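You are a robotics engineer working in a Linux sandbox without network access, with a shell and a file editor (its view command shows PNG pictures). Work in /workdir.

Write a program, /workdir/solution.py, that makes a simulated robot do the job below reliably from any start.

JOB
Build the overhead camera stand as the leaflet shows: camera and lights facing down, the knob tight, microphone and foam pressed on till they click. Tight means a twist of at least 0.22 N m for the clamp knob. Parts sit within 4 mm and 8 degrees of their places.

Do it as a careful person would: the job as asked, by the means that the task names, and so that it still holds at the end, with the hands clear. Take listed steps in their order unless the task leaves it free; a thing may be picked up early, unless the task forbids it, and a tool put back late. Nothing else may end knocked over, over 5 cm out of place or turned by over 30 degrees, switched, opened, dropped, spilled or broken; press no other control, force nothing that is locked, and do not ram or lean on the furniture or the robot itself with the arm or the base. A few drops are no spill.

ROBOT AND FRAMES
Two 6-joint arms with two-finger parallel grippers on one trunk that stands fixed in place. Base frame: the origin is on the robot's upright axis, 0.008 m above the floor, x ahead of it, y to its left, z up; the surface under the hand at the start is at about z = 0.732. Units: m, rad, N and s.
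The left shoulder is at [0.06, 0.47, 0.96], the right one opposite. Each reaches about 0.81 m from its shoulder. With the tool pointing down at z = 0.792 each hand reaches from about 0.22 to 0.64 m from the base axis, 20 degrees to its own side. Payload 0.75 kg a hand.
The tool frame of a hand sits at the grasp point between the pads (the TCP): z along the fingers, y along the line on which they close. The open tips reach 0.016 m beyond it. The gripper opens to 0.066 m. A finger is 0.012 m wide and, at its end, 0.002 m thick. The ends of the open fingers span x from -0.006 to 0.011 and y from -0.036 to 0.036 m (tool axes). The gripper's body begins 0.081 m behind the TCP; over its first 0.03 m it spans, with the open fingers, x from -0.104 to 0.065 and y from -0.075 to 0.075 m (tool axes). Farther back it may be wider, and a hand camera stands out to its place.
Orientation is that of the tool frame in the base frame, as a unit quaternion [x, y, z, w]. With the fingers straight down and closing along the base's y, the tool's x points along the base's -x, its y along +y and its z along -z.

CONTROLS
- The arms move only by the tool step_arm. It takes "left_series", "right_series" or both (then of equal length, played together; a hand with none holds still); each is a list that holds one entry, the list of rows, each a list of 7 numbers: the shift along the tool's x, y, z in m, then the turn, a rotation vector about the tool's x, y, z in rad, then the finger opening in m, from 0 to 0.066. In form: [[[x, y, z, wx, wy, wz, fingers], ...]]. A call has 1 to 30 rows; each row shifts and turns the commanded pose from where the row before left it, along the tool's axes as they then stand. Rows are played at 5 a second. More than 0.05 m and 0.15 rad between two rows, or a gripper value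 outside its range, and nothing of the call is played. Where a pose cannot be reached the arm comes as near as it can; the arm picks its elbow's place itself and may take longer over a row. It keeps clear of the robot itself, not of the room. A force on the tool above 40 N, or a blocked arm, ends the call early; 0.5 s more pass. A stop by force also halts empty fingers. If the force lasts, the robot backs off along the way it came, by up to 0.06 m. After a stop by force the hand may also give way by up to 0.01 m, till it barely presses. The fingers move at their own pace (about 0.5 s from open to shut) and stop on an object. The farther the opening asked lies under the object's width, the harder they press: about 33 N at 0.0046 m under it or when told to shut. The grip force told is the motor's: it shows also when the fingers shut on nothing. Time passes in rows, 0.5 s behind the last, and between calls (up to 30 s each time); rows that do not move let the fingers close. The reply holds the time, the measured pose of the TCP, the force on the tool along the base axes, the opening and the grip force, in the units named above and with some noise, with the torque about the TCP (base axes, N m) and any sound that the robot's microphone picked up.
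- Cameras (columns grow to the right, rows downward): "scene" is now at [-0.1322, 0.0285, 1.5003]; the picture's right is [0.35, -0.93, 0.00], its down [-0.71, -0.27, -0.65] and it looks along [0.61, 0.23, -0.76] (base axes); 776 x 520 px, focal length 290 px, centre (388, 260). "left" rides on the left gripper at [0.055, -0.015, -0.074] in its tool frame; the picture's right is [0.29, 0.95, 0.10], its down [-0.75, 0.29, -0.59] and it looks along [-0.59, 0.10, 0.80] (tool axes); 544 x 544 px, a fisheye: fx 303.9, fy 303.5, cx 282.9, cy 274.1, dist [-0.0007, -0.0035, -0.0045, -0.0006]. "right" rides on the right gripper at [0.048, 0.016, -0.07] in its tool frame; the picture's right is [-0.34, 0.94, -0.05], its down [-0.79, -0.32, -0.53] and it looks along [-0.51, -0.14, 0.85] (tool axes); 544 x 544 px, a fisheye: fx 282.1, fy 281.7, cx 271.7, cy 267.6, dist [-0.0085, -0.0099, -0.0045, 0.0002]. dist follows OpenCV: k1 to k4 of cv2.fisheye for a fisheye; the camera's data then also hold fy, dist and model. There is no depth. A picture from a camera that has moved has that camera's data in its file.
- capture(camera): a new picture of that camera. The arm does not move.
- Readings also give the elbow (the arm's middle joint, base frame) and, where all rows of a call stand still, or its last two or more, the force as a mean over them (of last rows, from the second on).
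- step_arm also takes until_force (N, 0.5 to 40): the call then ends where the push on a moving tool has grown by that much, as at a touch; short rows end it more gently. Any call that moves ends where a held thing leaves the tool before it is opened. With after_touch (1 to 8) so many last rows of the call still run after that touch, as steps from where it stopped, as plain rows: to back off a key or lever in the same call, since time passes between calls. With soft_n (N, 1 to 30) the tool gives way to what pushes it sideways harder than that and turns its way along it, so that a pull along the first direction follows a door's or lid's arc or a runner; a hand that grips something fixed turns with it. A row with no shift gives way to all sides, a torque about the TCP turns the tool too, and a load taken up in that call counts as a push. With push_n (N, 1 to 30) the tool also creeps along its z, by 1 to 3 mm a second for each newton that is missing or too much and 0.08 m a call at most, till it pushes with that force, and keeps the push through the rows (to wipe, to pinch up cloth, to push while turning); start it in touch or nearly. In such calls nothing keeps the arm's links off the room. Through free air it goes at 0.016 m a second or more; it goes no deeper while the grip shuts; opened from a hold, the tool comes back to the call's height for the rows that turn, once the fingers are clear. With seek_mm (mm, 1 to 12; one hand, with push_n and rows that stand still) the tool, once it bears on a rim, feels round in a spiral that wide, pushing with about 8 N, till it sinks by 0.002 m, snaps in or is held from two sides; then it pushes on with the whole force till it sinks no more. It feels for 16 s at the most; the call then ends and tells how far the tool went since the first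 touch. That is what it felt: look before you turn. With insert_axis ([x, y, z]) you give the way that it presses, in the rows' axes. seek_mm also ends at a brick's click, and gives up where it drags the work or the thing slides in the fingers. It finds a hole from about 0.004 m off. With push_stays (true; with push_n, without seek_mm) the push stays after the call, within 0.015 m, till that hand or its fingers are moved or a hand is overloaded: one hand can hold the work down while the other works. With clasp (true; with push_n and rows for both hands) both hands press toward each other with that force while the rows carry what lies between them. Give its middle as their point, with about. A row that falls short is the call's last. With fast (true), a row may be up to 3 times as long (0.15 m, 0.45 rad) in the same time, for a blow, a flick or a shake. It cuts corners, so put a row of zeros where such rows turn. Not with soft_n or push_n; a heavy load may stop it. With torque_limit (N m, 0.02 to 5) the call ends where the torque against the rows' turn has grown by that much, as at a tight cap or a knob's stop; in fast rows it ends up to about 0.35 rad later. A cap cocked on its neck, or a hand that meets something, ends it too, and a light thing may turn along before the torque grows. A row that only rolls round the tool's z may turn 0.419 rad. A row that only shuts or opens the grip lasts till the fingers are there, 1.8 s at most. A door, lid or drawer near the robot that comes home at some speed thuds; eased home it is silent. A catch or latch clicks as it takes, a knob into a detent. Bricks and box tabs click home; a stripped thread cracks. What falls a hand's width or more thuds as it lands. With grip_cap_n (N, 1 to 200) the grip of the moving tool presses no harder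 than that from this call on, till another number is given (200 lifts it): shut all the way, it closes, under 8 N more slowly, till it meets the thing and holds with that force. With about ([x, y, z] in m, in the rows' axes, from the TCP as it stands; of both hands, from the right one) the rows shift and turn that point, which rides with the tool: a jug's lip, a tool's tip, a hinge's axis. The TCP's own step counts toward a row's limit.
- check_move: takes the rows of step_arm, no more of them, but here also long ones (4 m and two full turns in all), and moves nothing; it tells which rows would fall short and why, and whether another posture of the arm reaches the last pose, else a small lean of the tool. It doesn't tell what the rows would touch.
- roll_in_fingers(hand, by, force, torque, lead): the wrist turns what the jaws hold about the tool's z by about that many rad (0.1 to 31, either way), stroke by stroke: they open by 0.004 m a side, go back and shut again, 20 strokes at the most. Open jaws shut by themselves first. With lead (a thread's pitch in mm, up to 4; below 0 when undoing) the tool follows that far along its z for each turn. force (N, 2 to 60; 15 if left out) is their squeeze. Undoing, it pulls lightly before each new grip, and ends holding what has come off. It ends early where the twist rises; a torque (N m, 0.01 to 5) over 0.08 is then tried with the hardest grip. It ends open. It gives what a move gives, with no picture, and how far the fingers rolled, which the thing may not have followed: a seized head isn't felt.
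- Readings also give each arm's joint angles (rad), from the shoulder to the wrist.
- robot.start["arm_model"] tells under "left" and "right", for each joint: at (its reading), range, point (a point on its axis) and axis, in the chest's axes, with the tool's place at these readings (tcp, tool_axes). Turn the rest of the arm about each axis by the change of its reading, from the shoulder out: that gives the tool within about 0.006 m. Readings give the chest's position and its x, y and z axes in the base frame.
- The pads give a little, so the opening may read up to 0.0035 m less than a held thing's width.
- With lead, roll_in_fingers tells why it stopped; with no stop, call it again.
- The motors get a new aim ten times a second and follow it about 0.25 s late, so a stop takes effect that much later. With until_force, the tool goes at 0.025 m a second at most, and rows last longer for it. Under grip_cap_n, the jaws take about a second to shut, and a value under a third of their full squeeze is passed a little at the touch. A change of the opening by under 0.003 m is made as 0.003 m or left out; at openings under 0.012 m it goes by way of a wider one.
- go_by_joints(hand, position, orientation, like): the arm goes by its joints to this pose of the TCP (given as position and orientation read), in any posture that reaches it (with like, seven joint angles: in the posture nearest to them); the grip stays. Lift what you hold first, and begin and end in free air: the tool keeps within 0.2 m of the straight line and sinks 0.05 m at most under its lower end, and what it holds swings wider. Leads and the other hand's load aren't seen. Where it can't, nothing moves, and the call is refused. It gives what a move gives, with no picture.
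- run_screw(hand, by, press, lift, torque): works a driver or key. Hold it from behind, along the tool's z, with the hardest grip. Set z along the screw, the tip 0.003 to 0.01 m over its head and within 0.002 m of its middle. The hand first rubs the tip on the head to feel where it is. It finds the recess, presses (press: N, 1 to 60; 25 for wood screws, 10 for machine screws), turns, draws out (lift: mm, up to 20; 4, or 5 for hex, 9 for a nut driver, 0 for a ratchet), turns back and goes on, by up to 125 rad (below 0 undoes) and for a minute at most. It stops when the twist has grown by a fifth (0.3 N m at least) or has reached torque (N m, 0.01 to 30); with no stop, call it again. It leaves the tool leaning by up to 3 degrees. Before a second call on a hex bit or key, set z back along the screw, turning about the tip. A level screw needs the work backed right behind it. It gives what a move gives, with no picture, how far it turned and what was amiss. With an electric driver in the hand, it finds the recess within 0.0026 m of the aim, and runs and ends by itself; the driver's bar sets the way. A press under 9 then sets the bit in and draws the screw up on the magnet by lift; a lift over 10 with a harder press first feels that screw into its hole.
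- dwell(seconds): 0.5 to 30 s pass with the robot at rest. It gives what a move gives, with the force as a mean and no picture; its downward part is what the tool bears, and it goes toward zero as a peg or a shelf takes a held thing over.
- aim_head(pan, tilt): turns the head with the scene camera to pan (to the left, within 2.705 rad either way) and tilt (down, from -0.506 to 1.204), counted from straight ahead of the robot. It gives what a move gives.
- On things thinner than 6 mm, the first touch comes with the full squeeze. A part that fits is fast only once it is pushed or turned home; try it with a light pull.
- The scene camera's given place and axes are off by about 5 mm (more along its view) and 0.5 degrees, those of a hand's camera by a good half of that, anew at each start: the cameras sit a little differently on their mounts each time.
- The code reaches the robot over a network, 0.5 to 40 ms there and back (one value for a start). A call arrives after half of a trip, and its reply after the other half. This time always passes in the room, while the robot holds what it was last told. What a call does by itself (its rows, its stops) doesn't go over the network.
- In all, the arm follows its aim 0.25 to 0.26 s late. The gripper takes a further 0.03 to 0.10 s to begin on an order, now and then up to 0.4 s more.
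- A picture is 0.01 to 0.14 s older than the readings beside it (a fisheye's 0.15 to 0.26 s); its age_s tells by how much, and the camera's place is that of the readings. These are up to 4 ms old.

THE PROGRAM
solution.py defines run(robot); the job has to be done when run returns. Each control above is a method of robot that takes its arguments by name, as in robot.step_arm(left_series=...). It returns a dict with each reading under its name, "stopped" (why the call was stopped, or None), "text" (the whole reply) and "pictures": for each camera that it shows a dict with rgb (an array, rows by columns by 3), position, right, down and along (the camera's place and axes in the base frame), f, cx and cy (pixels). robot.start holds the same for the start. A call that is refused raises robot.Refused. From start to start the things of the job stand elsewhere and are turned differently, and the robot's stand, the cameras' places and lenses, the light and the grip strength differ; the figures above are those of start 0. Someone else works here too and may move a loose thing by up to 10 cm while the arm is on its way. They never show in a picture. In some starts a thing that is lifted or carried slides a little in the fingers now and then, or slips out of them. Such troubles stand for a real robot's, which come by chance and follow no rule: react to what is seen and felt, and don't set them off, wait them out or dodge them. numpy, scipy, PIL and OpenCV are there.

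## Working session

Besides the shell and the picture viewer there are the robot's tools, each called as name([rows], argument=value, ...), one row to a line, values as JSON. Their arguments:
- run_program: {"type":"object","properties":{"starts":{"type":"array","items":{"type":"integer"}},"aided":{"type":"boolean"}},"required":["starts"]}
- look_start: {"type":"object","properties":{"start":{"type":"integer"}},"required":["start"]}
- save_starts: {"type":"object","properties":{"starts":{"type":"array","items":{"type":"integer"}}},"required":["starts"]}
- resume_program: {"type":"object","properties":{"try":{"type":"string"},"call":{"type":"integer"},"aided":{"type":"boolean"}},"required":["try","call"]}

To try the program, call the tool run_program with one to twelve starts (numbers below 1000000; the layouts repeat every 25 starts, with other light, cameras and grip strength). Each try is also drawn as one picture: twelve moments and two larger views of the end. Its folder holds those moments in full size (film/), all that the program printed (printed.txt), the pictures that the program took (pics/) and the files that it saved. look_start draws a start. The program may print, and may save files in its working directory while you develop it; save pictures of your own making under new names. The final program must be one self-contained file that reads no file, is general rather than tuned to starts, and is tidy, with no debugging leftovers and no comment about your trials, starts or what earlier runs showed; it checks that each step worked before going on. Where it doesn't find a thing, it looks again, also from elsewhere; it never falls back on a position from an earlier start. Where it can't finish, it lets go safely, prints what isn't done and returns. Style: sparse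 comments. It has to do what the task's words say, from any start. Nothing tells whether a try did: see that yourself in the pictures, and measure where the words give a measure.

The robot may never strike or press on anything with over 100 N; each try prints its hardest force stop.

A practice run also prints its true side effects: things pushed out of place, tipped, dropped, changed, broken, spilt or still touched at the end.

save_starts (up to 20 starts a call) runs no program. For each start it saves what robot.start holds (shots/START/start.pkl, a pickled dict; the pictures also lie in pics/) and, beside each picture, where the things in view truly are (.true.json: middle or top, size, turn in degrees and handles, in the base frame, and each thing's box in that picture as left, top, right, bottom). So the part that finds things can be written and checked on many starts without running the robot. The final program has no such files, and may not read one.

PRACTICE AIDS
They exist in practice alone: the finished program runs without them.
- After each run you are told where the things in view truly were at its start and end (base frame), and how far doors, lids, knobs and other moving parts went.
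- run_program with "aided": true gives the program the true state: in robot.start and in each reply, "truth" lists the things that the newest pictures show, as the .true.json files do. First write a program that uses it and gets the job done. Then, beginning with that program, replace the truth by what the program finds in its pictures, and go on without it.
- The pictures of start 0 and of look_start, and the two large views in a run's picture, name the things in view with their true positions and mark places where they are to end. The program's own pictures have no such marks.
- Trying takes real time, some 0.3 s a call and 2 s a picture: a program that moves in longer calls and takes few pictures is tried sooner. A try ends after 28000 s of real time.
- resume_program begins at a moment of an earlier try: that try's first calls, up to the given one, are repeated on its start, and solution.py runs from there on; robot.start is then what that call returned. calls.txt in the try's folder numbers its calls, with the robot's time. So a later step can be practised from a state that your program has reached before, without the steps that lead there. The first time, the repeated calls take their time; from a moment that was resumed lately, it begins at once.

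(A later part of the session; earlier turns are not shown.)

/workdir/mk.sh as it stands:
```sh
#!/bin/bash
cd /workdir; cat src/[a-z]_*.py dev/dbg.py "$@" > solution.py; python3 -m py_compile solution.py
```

View /workdir/tmp/a.png

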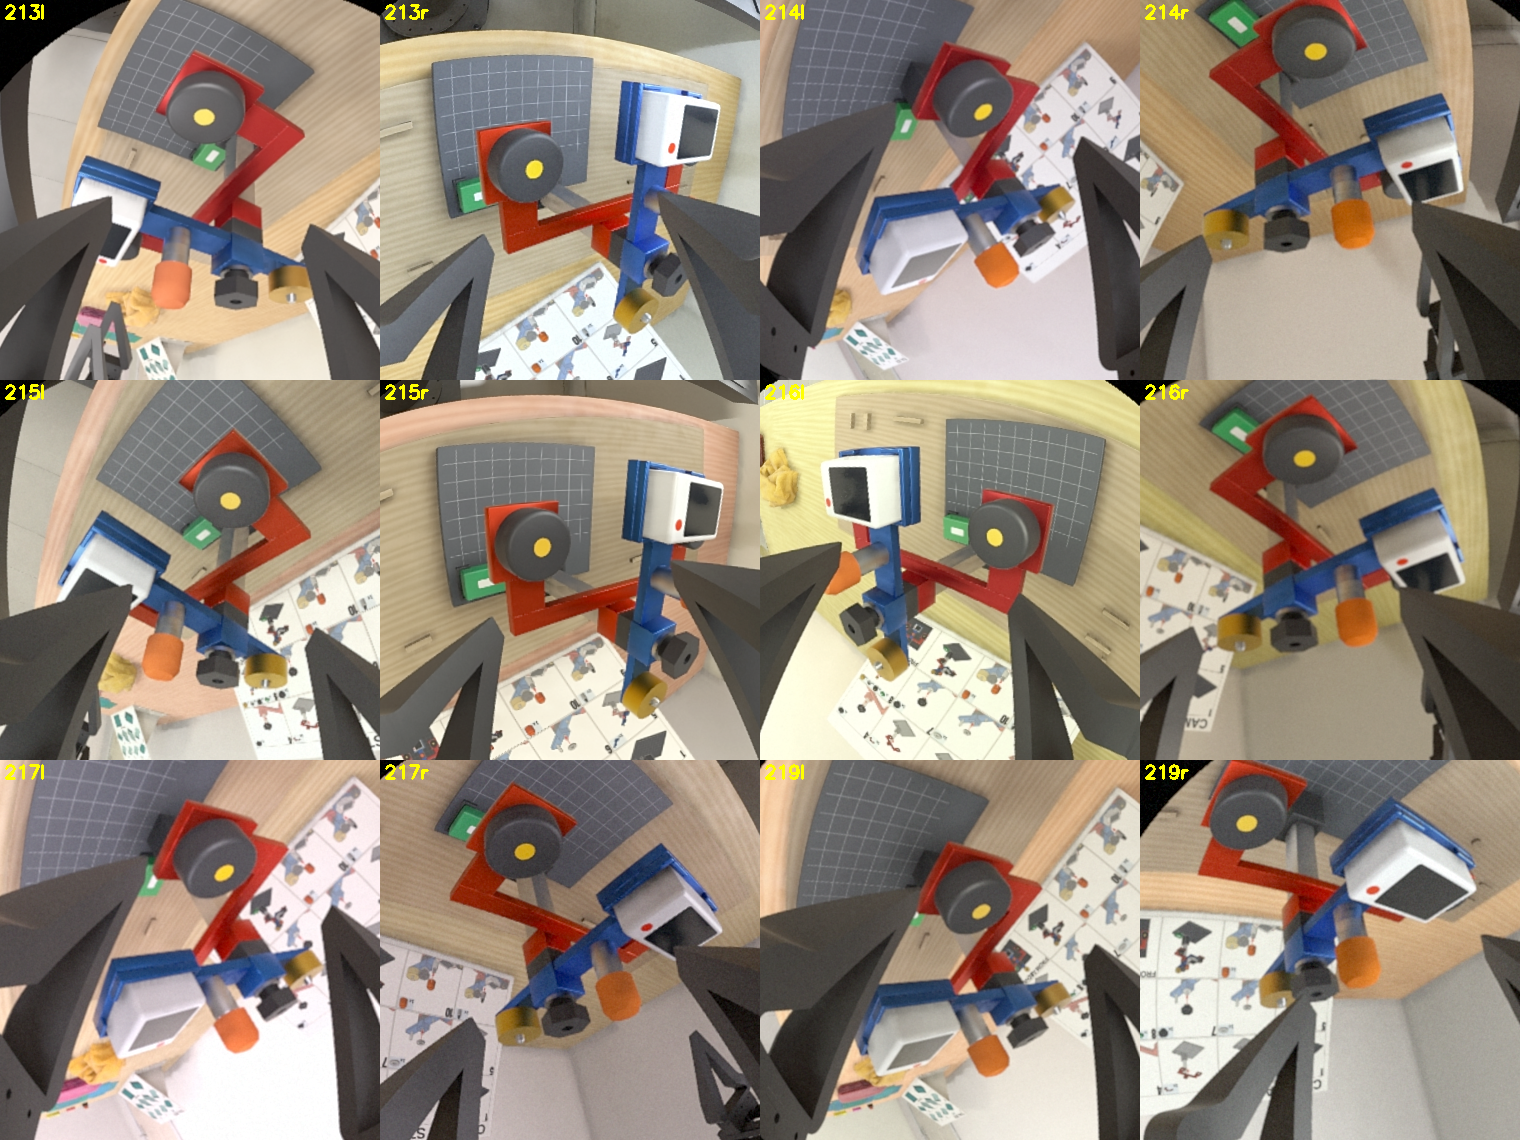

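View /workdir/tmp/b.png

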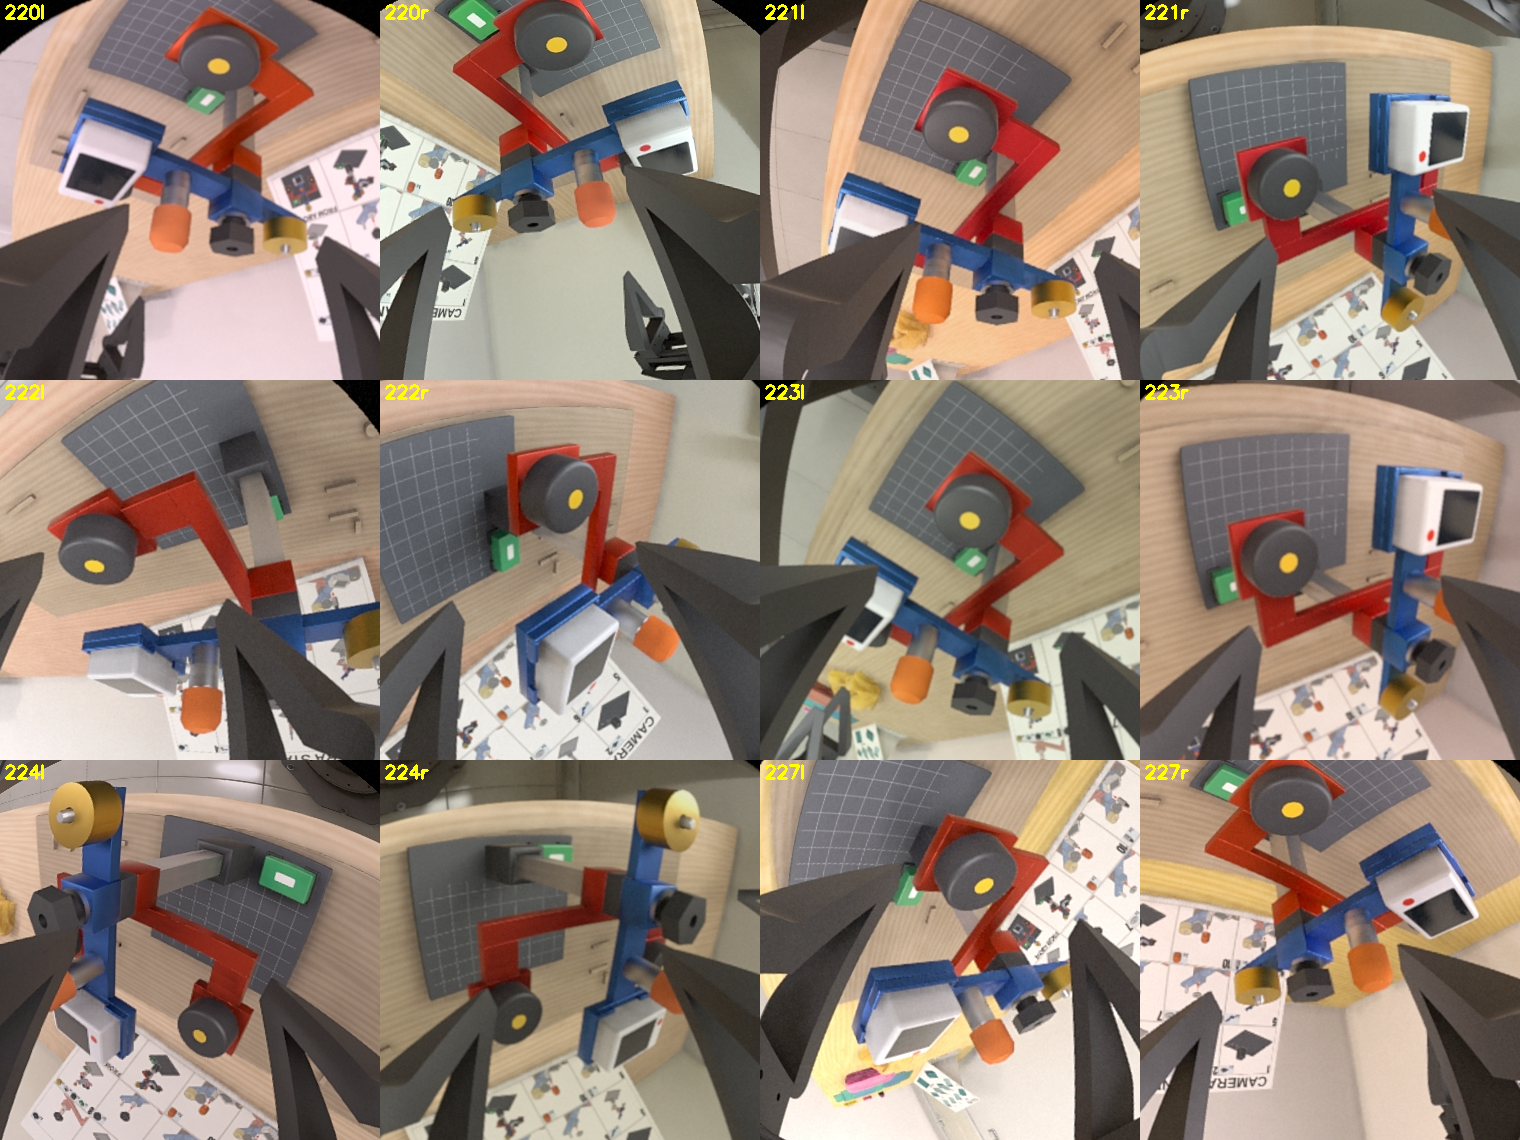

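```bash
cd /workdir && python3 - <<'E'
import glob,os,cv2,numpy as np
F=sorted(glob.glob('runs/061_start222/pics/*.png'),key=lambda f:int(os.path.basename(f).split('_')[0]))
print(len(F))
ims=[(255*(cv2.resize(cv2.imread(f),(500,500))/255.)**.75).astype('u1') for f in F[-26:-8:3]]
cv2.imwrite('tmp/c.png',np.vstack([np.hstack(ims[:3]),np.hstack(ims[3:6])]))
E
```

```text
229
```

View /workdir/tmp/c.png

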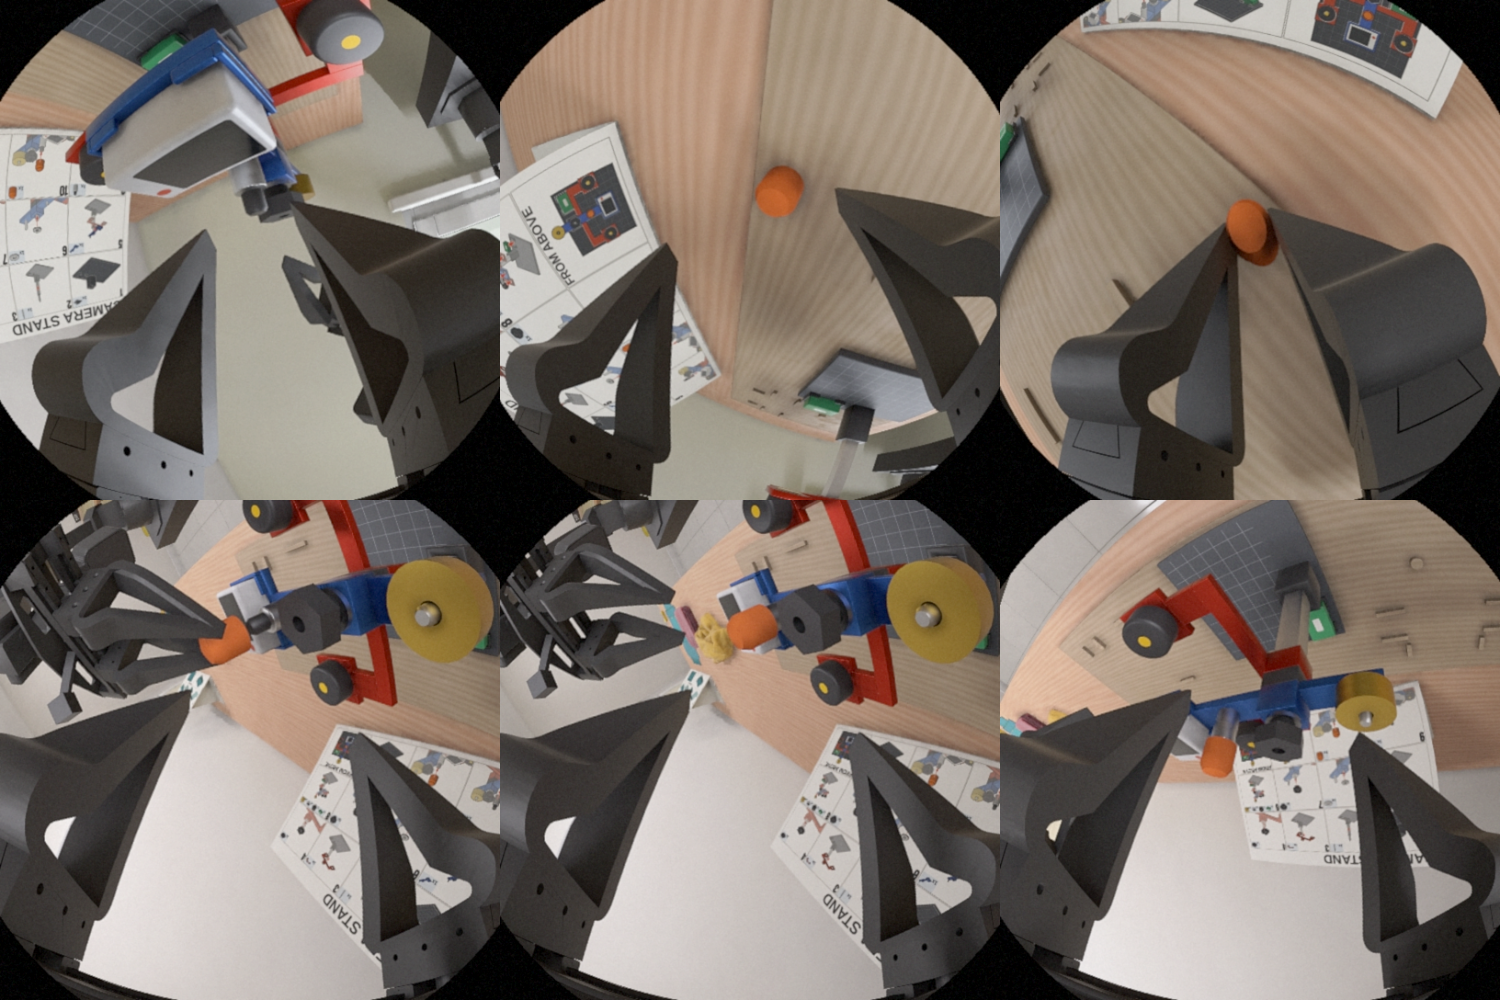

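```bash
cd /workdir && cat src/e_arm.py; grep -n '#' solution.py | grep -v -- '-----'
```

```text
# ---------------------------------------------------------------- arms

AXES = (2, 1, 1, 2, 1, 2)
LINKS = np.array([(0, 0, 0), (0, 0, 0), (0.05955, 0, 0.3), (0, 0, 0.3), (0, 0, 0), (0, 0, 0), (0, 0, 0.1998)])
LOWEST = np.array([-3.04, -1.8, 0.42, -3.04, -1.8, -3.04])
HIGHEST = np.array([3.04, 1.2, 3.0, 3.04, 2.17, 3.04])
DOWN = pose(np.diag([-1.0, 1, -1]))
WIDEST = 0.066
PINCH = np.array([3.5, 0, 12]) * MM
JERKINESS = np.array([1.0, 1.3, 2.2, 0.9, 1.3, 1.2]) * 1e-3
STIFFNESS = np.array([100, 300, 230, 30, 50, 30])
PLAY = np.array([(0, 6), (0, 0), (9, 7.5), (0, 2.7), (3, 2.3), (0, 4)]) * 1e-3     # each joint's sag and dead band
PLAY_PER_REACH = np.outer(np.arange(6) == 1, [0.045, 0.027])


def chain(root, q):
    """The frames of the six joints and of the tool."""
    frames = [root]
    for j, axis in enumerate(AXES):
        frames.append(frames[-1] @ moved(turn(axis, q[..., j]), LINKS[j]))
    return frames[1:] + [frames[-1] @ pose(p=LINKS[6])]


def twists(frames, point):
    """How each joint shifts a point of the hand and turns it, in the base's axes."""
    return np.array([np.r_[np.cross(F[:3, a], point - F[:3, 3]), F[:3, a]] for F, a in zip(frames, AXES)]).T


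def solve_chain(T):
    """Joint angles for tool poses given from the shoulder: [..., wrist bent down or up, joint]."""
    upper, fore, kink = norm(LINKS[2]), norm(LINKS[3]), np.arctan2(LINKS[2, 0], LINKS[2, 2])
    wrist = apply(T, -LINKS[6])
    cosine = ((wrist ** 2).sum(-1) - upper ** 2 - fore ** 2) / (2 * upper * fore)
    bend = np.arccos(np.clip(cosine, -1, 1))
    q0, q2 = heading(wrist), bend + kink
    q1 = (np.arctan2(norm(wrist[..., :2], axis=-1), wrist[..., 2]) - kink
          - np.arctan2(fore * np.sin(bend), upper + fore * np.cos(bend)))
    M = turn(1, -q1 - q2) @ turn(2, -q0) @ T
    q = np.stack([q0, q1, q2, heading(M[..., 2]), np.arccos(np.clip(M[..., 2, 2], -1, 1)),
                  np.arctan2(M[..., 2, 1], -M[..., 2, 0])], -1)
    return np.stack([q, wrap(q * [1, 1, 1, 1, -1, 1] + [0, 0, 0, np.pi, 0, np.pi])], -2)


def strain(q):
    """How awkward a posture is; infinite where the arm can't work in it."""
    room = np.minimum(q - LOWEST, HIGHEST - q).min(-1)
    cost = (np.maximum(0.9 - q[..., 2], 0) / 0.3) ** 2 + (np.maximum(0.55 - abs(q[..., 4]), 0) / 0.2) ** 2
    cost = cost + (np.maximum(0.2 - room, 0) / 0.12) ** 2 + (q[..., 3] / 2.2) ** 4
    return np.where((room > 0.04) & (abs(q[..., 4]) > 0.18), cost, np.inf)


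class Arm:
    def __init__(self, robot, name, side):
        self.robot, self.name, self.side = robot, name, side
        self.shoulder, self.signs = pose(p=[0.06, 0.47 * side, 0.96]), np.array([-side, 1, 1, -side, 1, -side])
        self.home = np.array([-0.1 * side, -0.45, 1.85, 0, 1.5, 0])
        self.held, self.grasp, self.gripped, self.intent, self.white = None, None, 0.0, [], np.ones(3)
        self.read(robot.start)
        self.command, self.opening = self.q.copy(), WIDEST
        self.mount = inv(self.rated(self.q)) @ camera_pose(robot.start["pictures"][name])
        self.offsets, self.root, self.slack = np.zeros(6), self.shoulder, np.eye(4)
        self.own_play, self.play_doubt = PLAY.copy(), np.tile(np.diag([3e-3, 1.5e-3]) ** 2, (6, 1, 1))

    def read(self, reply):
        """Takes in a reply; the tool's position refines the coarsely rounded joint angles."""
        q = np.delete(reply[self.name + "_joint angles"], 2) * self.signs
        frames = chain(self.shoulder, q)
        J = twists(frames, frames[-1][:3, 3])[:3]
        self.q = q + J.T @ np.linalg.solve(J @ J.T + 0.04 * np.eye(3), reply[self.name + "_position"] - frames[-1][:3, 3])
        self.width, self.force = reply[self.name + "_width"], np.array(reply[self.name + "_wrist_force"])
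        self.torque, self.reply = np.array(reply[self.name + "_ft_torque"]), reply
        if self.held and any(sound in str(reply.get("heard")) for sound in ("snap", "click")):
            self.held.clicked = True

    def play(self, q):
        return (self.own_play + PLAY_PER_REACH * norm(chain(np.eye(4), q)[3][:2, 3])).T

    def rated(self, q):
        return chain(self.shoulder, q)[-1]

    def frames(self, q):
        frames = chain(self.root, q + self.offsets)
        return frames[:-1] + [frames[-1] @ self.slack]

    @property
    def pose(self):
        return self.frames(self.q)[-1]

    @property
    def pinch(self):
        return apply(self.pose, PINCH)

    def eye(self, q):
        return self.frames(q)[-1] @ self.mount

    def postures(self, T):
        return solve_chain(inv(self.root) @ T @ inv(self.slack)) - self.offsets

    def joints(self, T, near):
        both = self.postures(T)
        both = near + wrap(both - near)
        return both[abs(both - near).sum(1).argmin()]

    def line(self, q, T, pitch=0.01):
        """The joint angles along the straight way from posture q to pose T."""
        start = self.frames(q)[-1]
        d = gap(start, T)
        count = int(np.ceil(max(norm(d[:3]) / pitch, norm(d[3:]) / min(0.1, 8 * pitch), 1e-3)))
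        path = [q]
        for k in range(count):
            path.append(self.joints(start @ step(d * (k + 1) / count), path[-1]))

    def send(self, commands, opening=None, **options):
        self.opening = self.opening if opening is None else float(np.clip(opening, 0, WIDEST))
        run_up = np.linspace(self.command, commands[0], 2 + int(abs(commands[0] - self.command).sum() / 0.07))
        commands = np.vstack([run_up[1:-1], commands])
        poses = self.rated(np.vstack([self.command, commands]))
        rows = [gap(A, B).tolist() + [self.opening] for A, B in zip(poses, poses[1:])]
        for first in range(0, len(rows), 30):
            try:
                self.read(self.robot.step_arm(**{self.name + "_series": [rows[first:first + 30]]}, **options))
            except self.robot.Refused as refusal:
                raise Trouble(f"the {self.name} arm's move was refused: {refusal}") from refusal
            self.command = commands[:first + 30][-1].copy()
            remarks = [remark for remark in ("out of reach", "leant on something") if remark in self.reply["text"]]
            if reason := self.reply["stopped"] or ", ".join(remarks):
                self.resync()
                raise Trouble(f"the {self.name} arm stopped: {reason}")

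    def resync(self, again=True):
        """Gives the arm a known aim that holds it where it is without straining."""
        self.command = self.q - self.play(self.q)[0]
        T = self.rated(self.command)
        like = np.insert(self.command * self.signs, 2, 0)
        try:
            self.read(self.robot.go_by_joints(hand=self.name, position=T[:3, 3].tolist(), like=like.tolist(),
                                              orientation=Rotation.from_matrix(T[:3, :3]).as_quat().tolist()))
        except self.robot.Refused:
            self.play_doubt[:, 0, 0] += 0.01 ** 2
        else:
            if again and self.reply["stopped"]:
                self.resync(again=False)

    def set_fingers(self, opening, force=200):
        self.send(np.array([self.command] * 2), opening, grip_cap_n=force)

    def travel(self, stops, speed=1.0):
        """Moves briskly through joint postures."""
        sag, band = self.play(stops[-1])
        stops = np.vstack([self.command, np.array(stops) - sag])
        stops[1:] += np.clip(np.diff(stops, axis=0), -band, band)
        fine = np.vstack([np.linspace(a, b, 40, endpoint=False) for a, b in zip(stops, stops[1:])] + [stops[-1]])
        T = self.rated(fine)
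        D = inv(T[:-1]) @ T[1:]
        effort = np.max([norm(D[:, :3, 3], axis=1) / 0.045, norm(rotvec(D[:, :3, :3]), axis=1) / 0.14,
                         abs(np.diff(fine, axis=0)).max(1) / 0.2], 0)
        to_corner = abs(np.cumsum(effort)[:, None] - np.cumsum(effort)[39::40]).min(1)
        along = np.r_[0, np.cumsum(effort * (1 + 2 * np.exp(-to_corner / 0.6)) / speed + 1e-9)]
        count = int(along[-1] + 3)
        pace = np.minimum(1, np.minimum(np.arange(count) / 2 + 0.5, np.arange(count)[::-1] / 3 + 1 / 6))
        marks = np.cumsum(pace) / pace.sum() * along[-1]
        self.play_doubt[:, 0, 0] = np.maximum(self.play_doubt[:, 0, 0], 2.5e-3 ** 2)
        self.own_play += 0.2 * (PLAY - self.own_play)
        self.send(np.array([np.interp(marks, along, joint) for joint in fine.T]).T)
        self.resync()

    def follow(self, path, free=True, **options):
        """Plays a slow joint path, leading each joint by its friction. In free air the friction is learned."""
        if (path[1:] < LOWEST - 0.01).any() or (path[1:] > HIGHEST + 0.01).any():
            raise Trouble(f"the {self.name} arm can't reach there")
        before, ways = self.q, []
        for k in range(len(path) - 1):
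            ahead = path[k + 1:] - path[k]
            first = ahead[(abs(ahead) > 7e-4).argmax(0), range(6)]
            ways.append(np.where(abs(first) > 7e-4, np.sign(first), ways[-1] if ways else 0))
        ways = np.array([0.8 * ways[0]] + ways)
        sag, band = self.play(path[-1])
        self.send(path - sag + ways * band, **options)
        for j in np.flatnonzero(ways[-1] * free):
            way, stuck = ways[-1, j], abs(self.q[j] - before[j]) < 7e-4
            P, h = self.play_doubt[j], np.array([1, -way])
            P[0, 0] += (1.2e-3 if stuck else 0.7e-3) ** 2
            gain = P @ h / (h @ P @ h + JERKINESS[j] ** 2)
            self.own_play[j] += gain * np.clip(self.q[j] - path[-1, j] - stuck * way * 5e-4, -0.012, 0.012)
            P -= np.outer(gain, h @ P)

    def glide(self, T, speed=0.05, free=True):
        path = self.line(self.q, T, speed / 5)
        self.follow(np.vstack([path[:-1], 0.25 * path[-2] + 0.75 * path[-1], path[-1]]), free)

    def relax(self):
        self.follow(np.array([self.q, self.q]), free=False)

    def push(self, forces):
        """Presses down with each force in turn and yields the reading. Only the shoulder moves, which keeps it straight."""
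        start, aim = self.q, self.q.copy()
        for force in forces:
            sag, band = self.play(self.q)
            aim += 0.5 * (start - self.q)
            aim[1] = self.q[1] + band[1]
            lead = -force * twists(self.frames(self.q), self.pinch)[2] / STIFFNESS
            self.send(np.linspace(self.command, aim - sag + lead, 4)[1:])
            yield self.force[2]

    def error(self, T, point):
        """The shift of a point of the hand and the turn that would bring the tool to T, in the base's axes."""
        now = self.pose
        return np.r_[apply(T, point) - apply(now, point), rotvec(T[:3, :3] @ now[:3, :3].T)]

    def settle(self, T, point, across, up, twist, tries=8):
        """Nudges the fewest and finest joints that bring a point of the hand within the tolerances."""
        weight = 1 / np.array([across, across, up, twist, twist, twist])
        for _ in range(tries):
            error = self.error(T, point) * weight
            if max(norm(error[:2]), abs(error[2]), norm(error[3:])) < 1 or self.force[2] > 9:
                return self.force[2] <= 9
            J = twists(self.frames(self.q), apply(self.pose, point)) * weight[:, None]
            choices = []
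            for used in list(itertools.product((0, 1), repeat=6))[1:]:
                A = J * used
                dq = np.linalg.solve(A.T @ A + np.eye(6) / 0.05 ** 2, A.T @ error)
                dq = np.sign(dq) * np.maximum(abs(dq), 1e-3) * used
                choices.append((((error - J @ dq) ** 2).sum() + ((A * JERKINESS) ** 2).sum(), dq))
            dq = min(choices, key=lambda choice: choice[0])[1]
            self.follow(np.linspace(self.q, self.q + dq, 2 + int(abs(dq).max() / 0.015)))
        return False
138:        self.edges = np.zeros((0, 14))      # point, tangent, two face normals, drawn (1) or sunk (-1), fillet
139:        self.spots = np.zeros((0, 7))       # point, normal, colour
240:        shows &= (e[:, 13] < 4 * MM) | (f1 * f2 < 0)[:, 0]      # a wide curve shows only as an outline
275:# Sizes in mm. Each part's z is up as built, its y points to the stand's rear and its origin is at its foot.
724:PLAY = np.array([(0, 6), (0, 0), (9, 7.5), (0, 2.7), (3, 2.3), (0, 4)]) * 1e-3     # each joint's sag and dead band
1390:GAPS = np.array([14, 10, 7]) * MM       # how much wider than a part the fingers open, from roomy to tight
1391:HOVERS = np.array([22, 15, 9]) * MM     # how high above a place a part is brought before it is lowered
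```

```bash
cd /workdir && ./mk.sh dev/main.py && cat dev/main.py && ls tmp/resume.json
```

```text
_run = run
def run(robot):
    r = Recorder(robot)
    if robot.start['time_s'] > 1:
        import json
        b = restore(json.load(open('/workdir/tmp/resume.json'))['ck'], r)
        b.prepare = lambda: None
        class Again:
            def __new__(c, robot): globals()['Builder'] = type(b); return b
        _ck = log_checkpoint
        def prepare(): del b.prepare
        b.prepare = prepare; globals()['Builder'] = Again
    _run(r); log('===== END t %.0f cpu %.0f' % (_clock[1], time.process_time()))
ls: cannot access 'tmp/resume.json': No such file or directory
```

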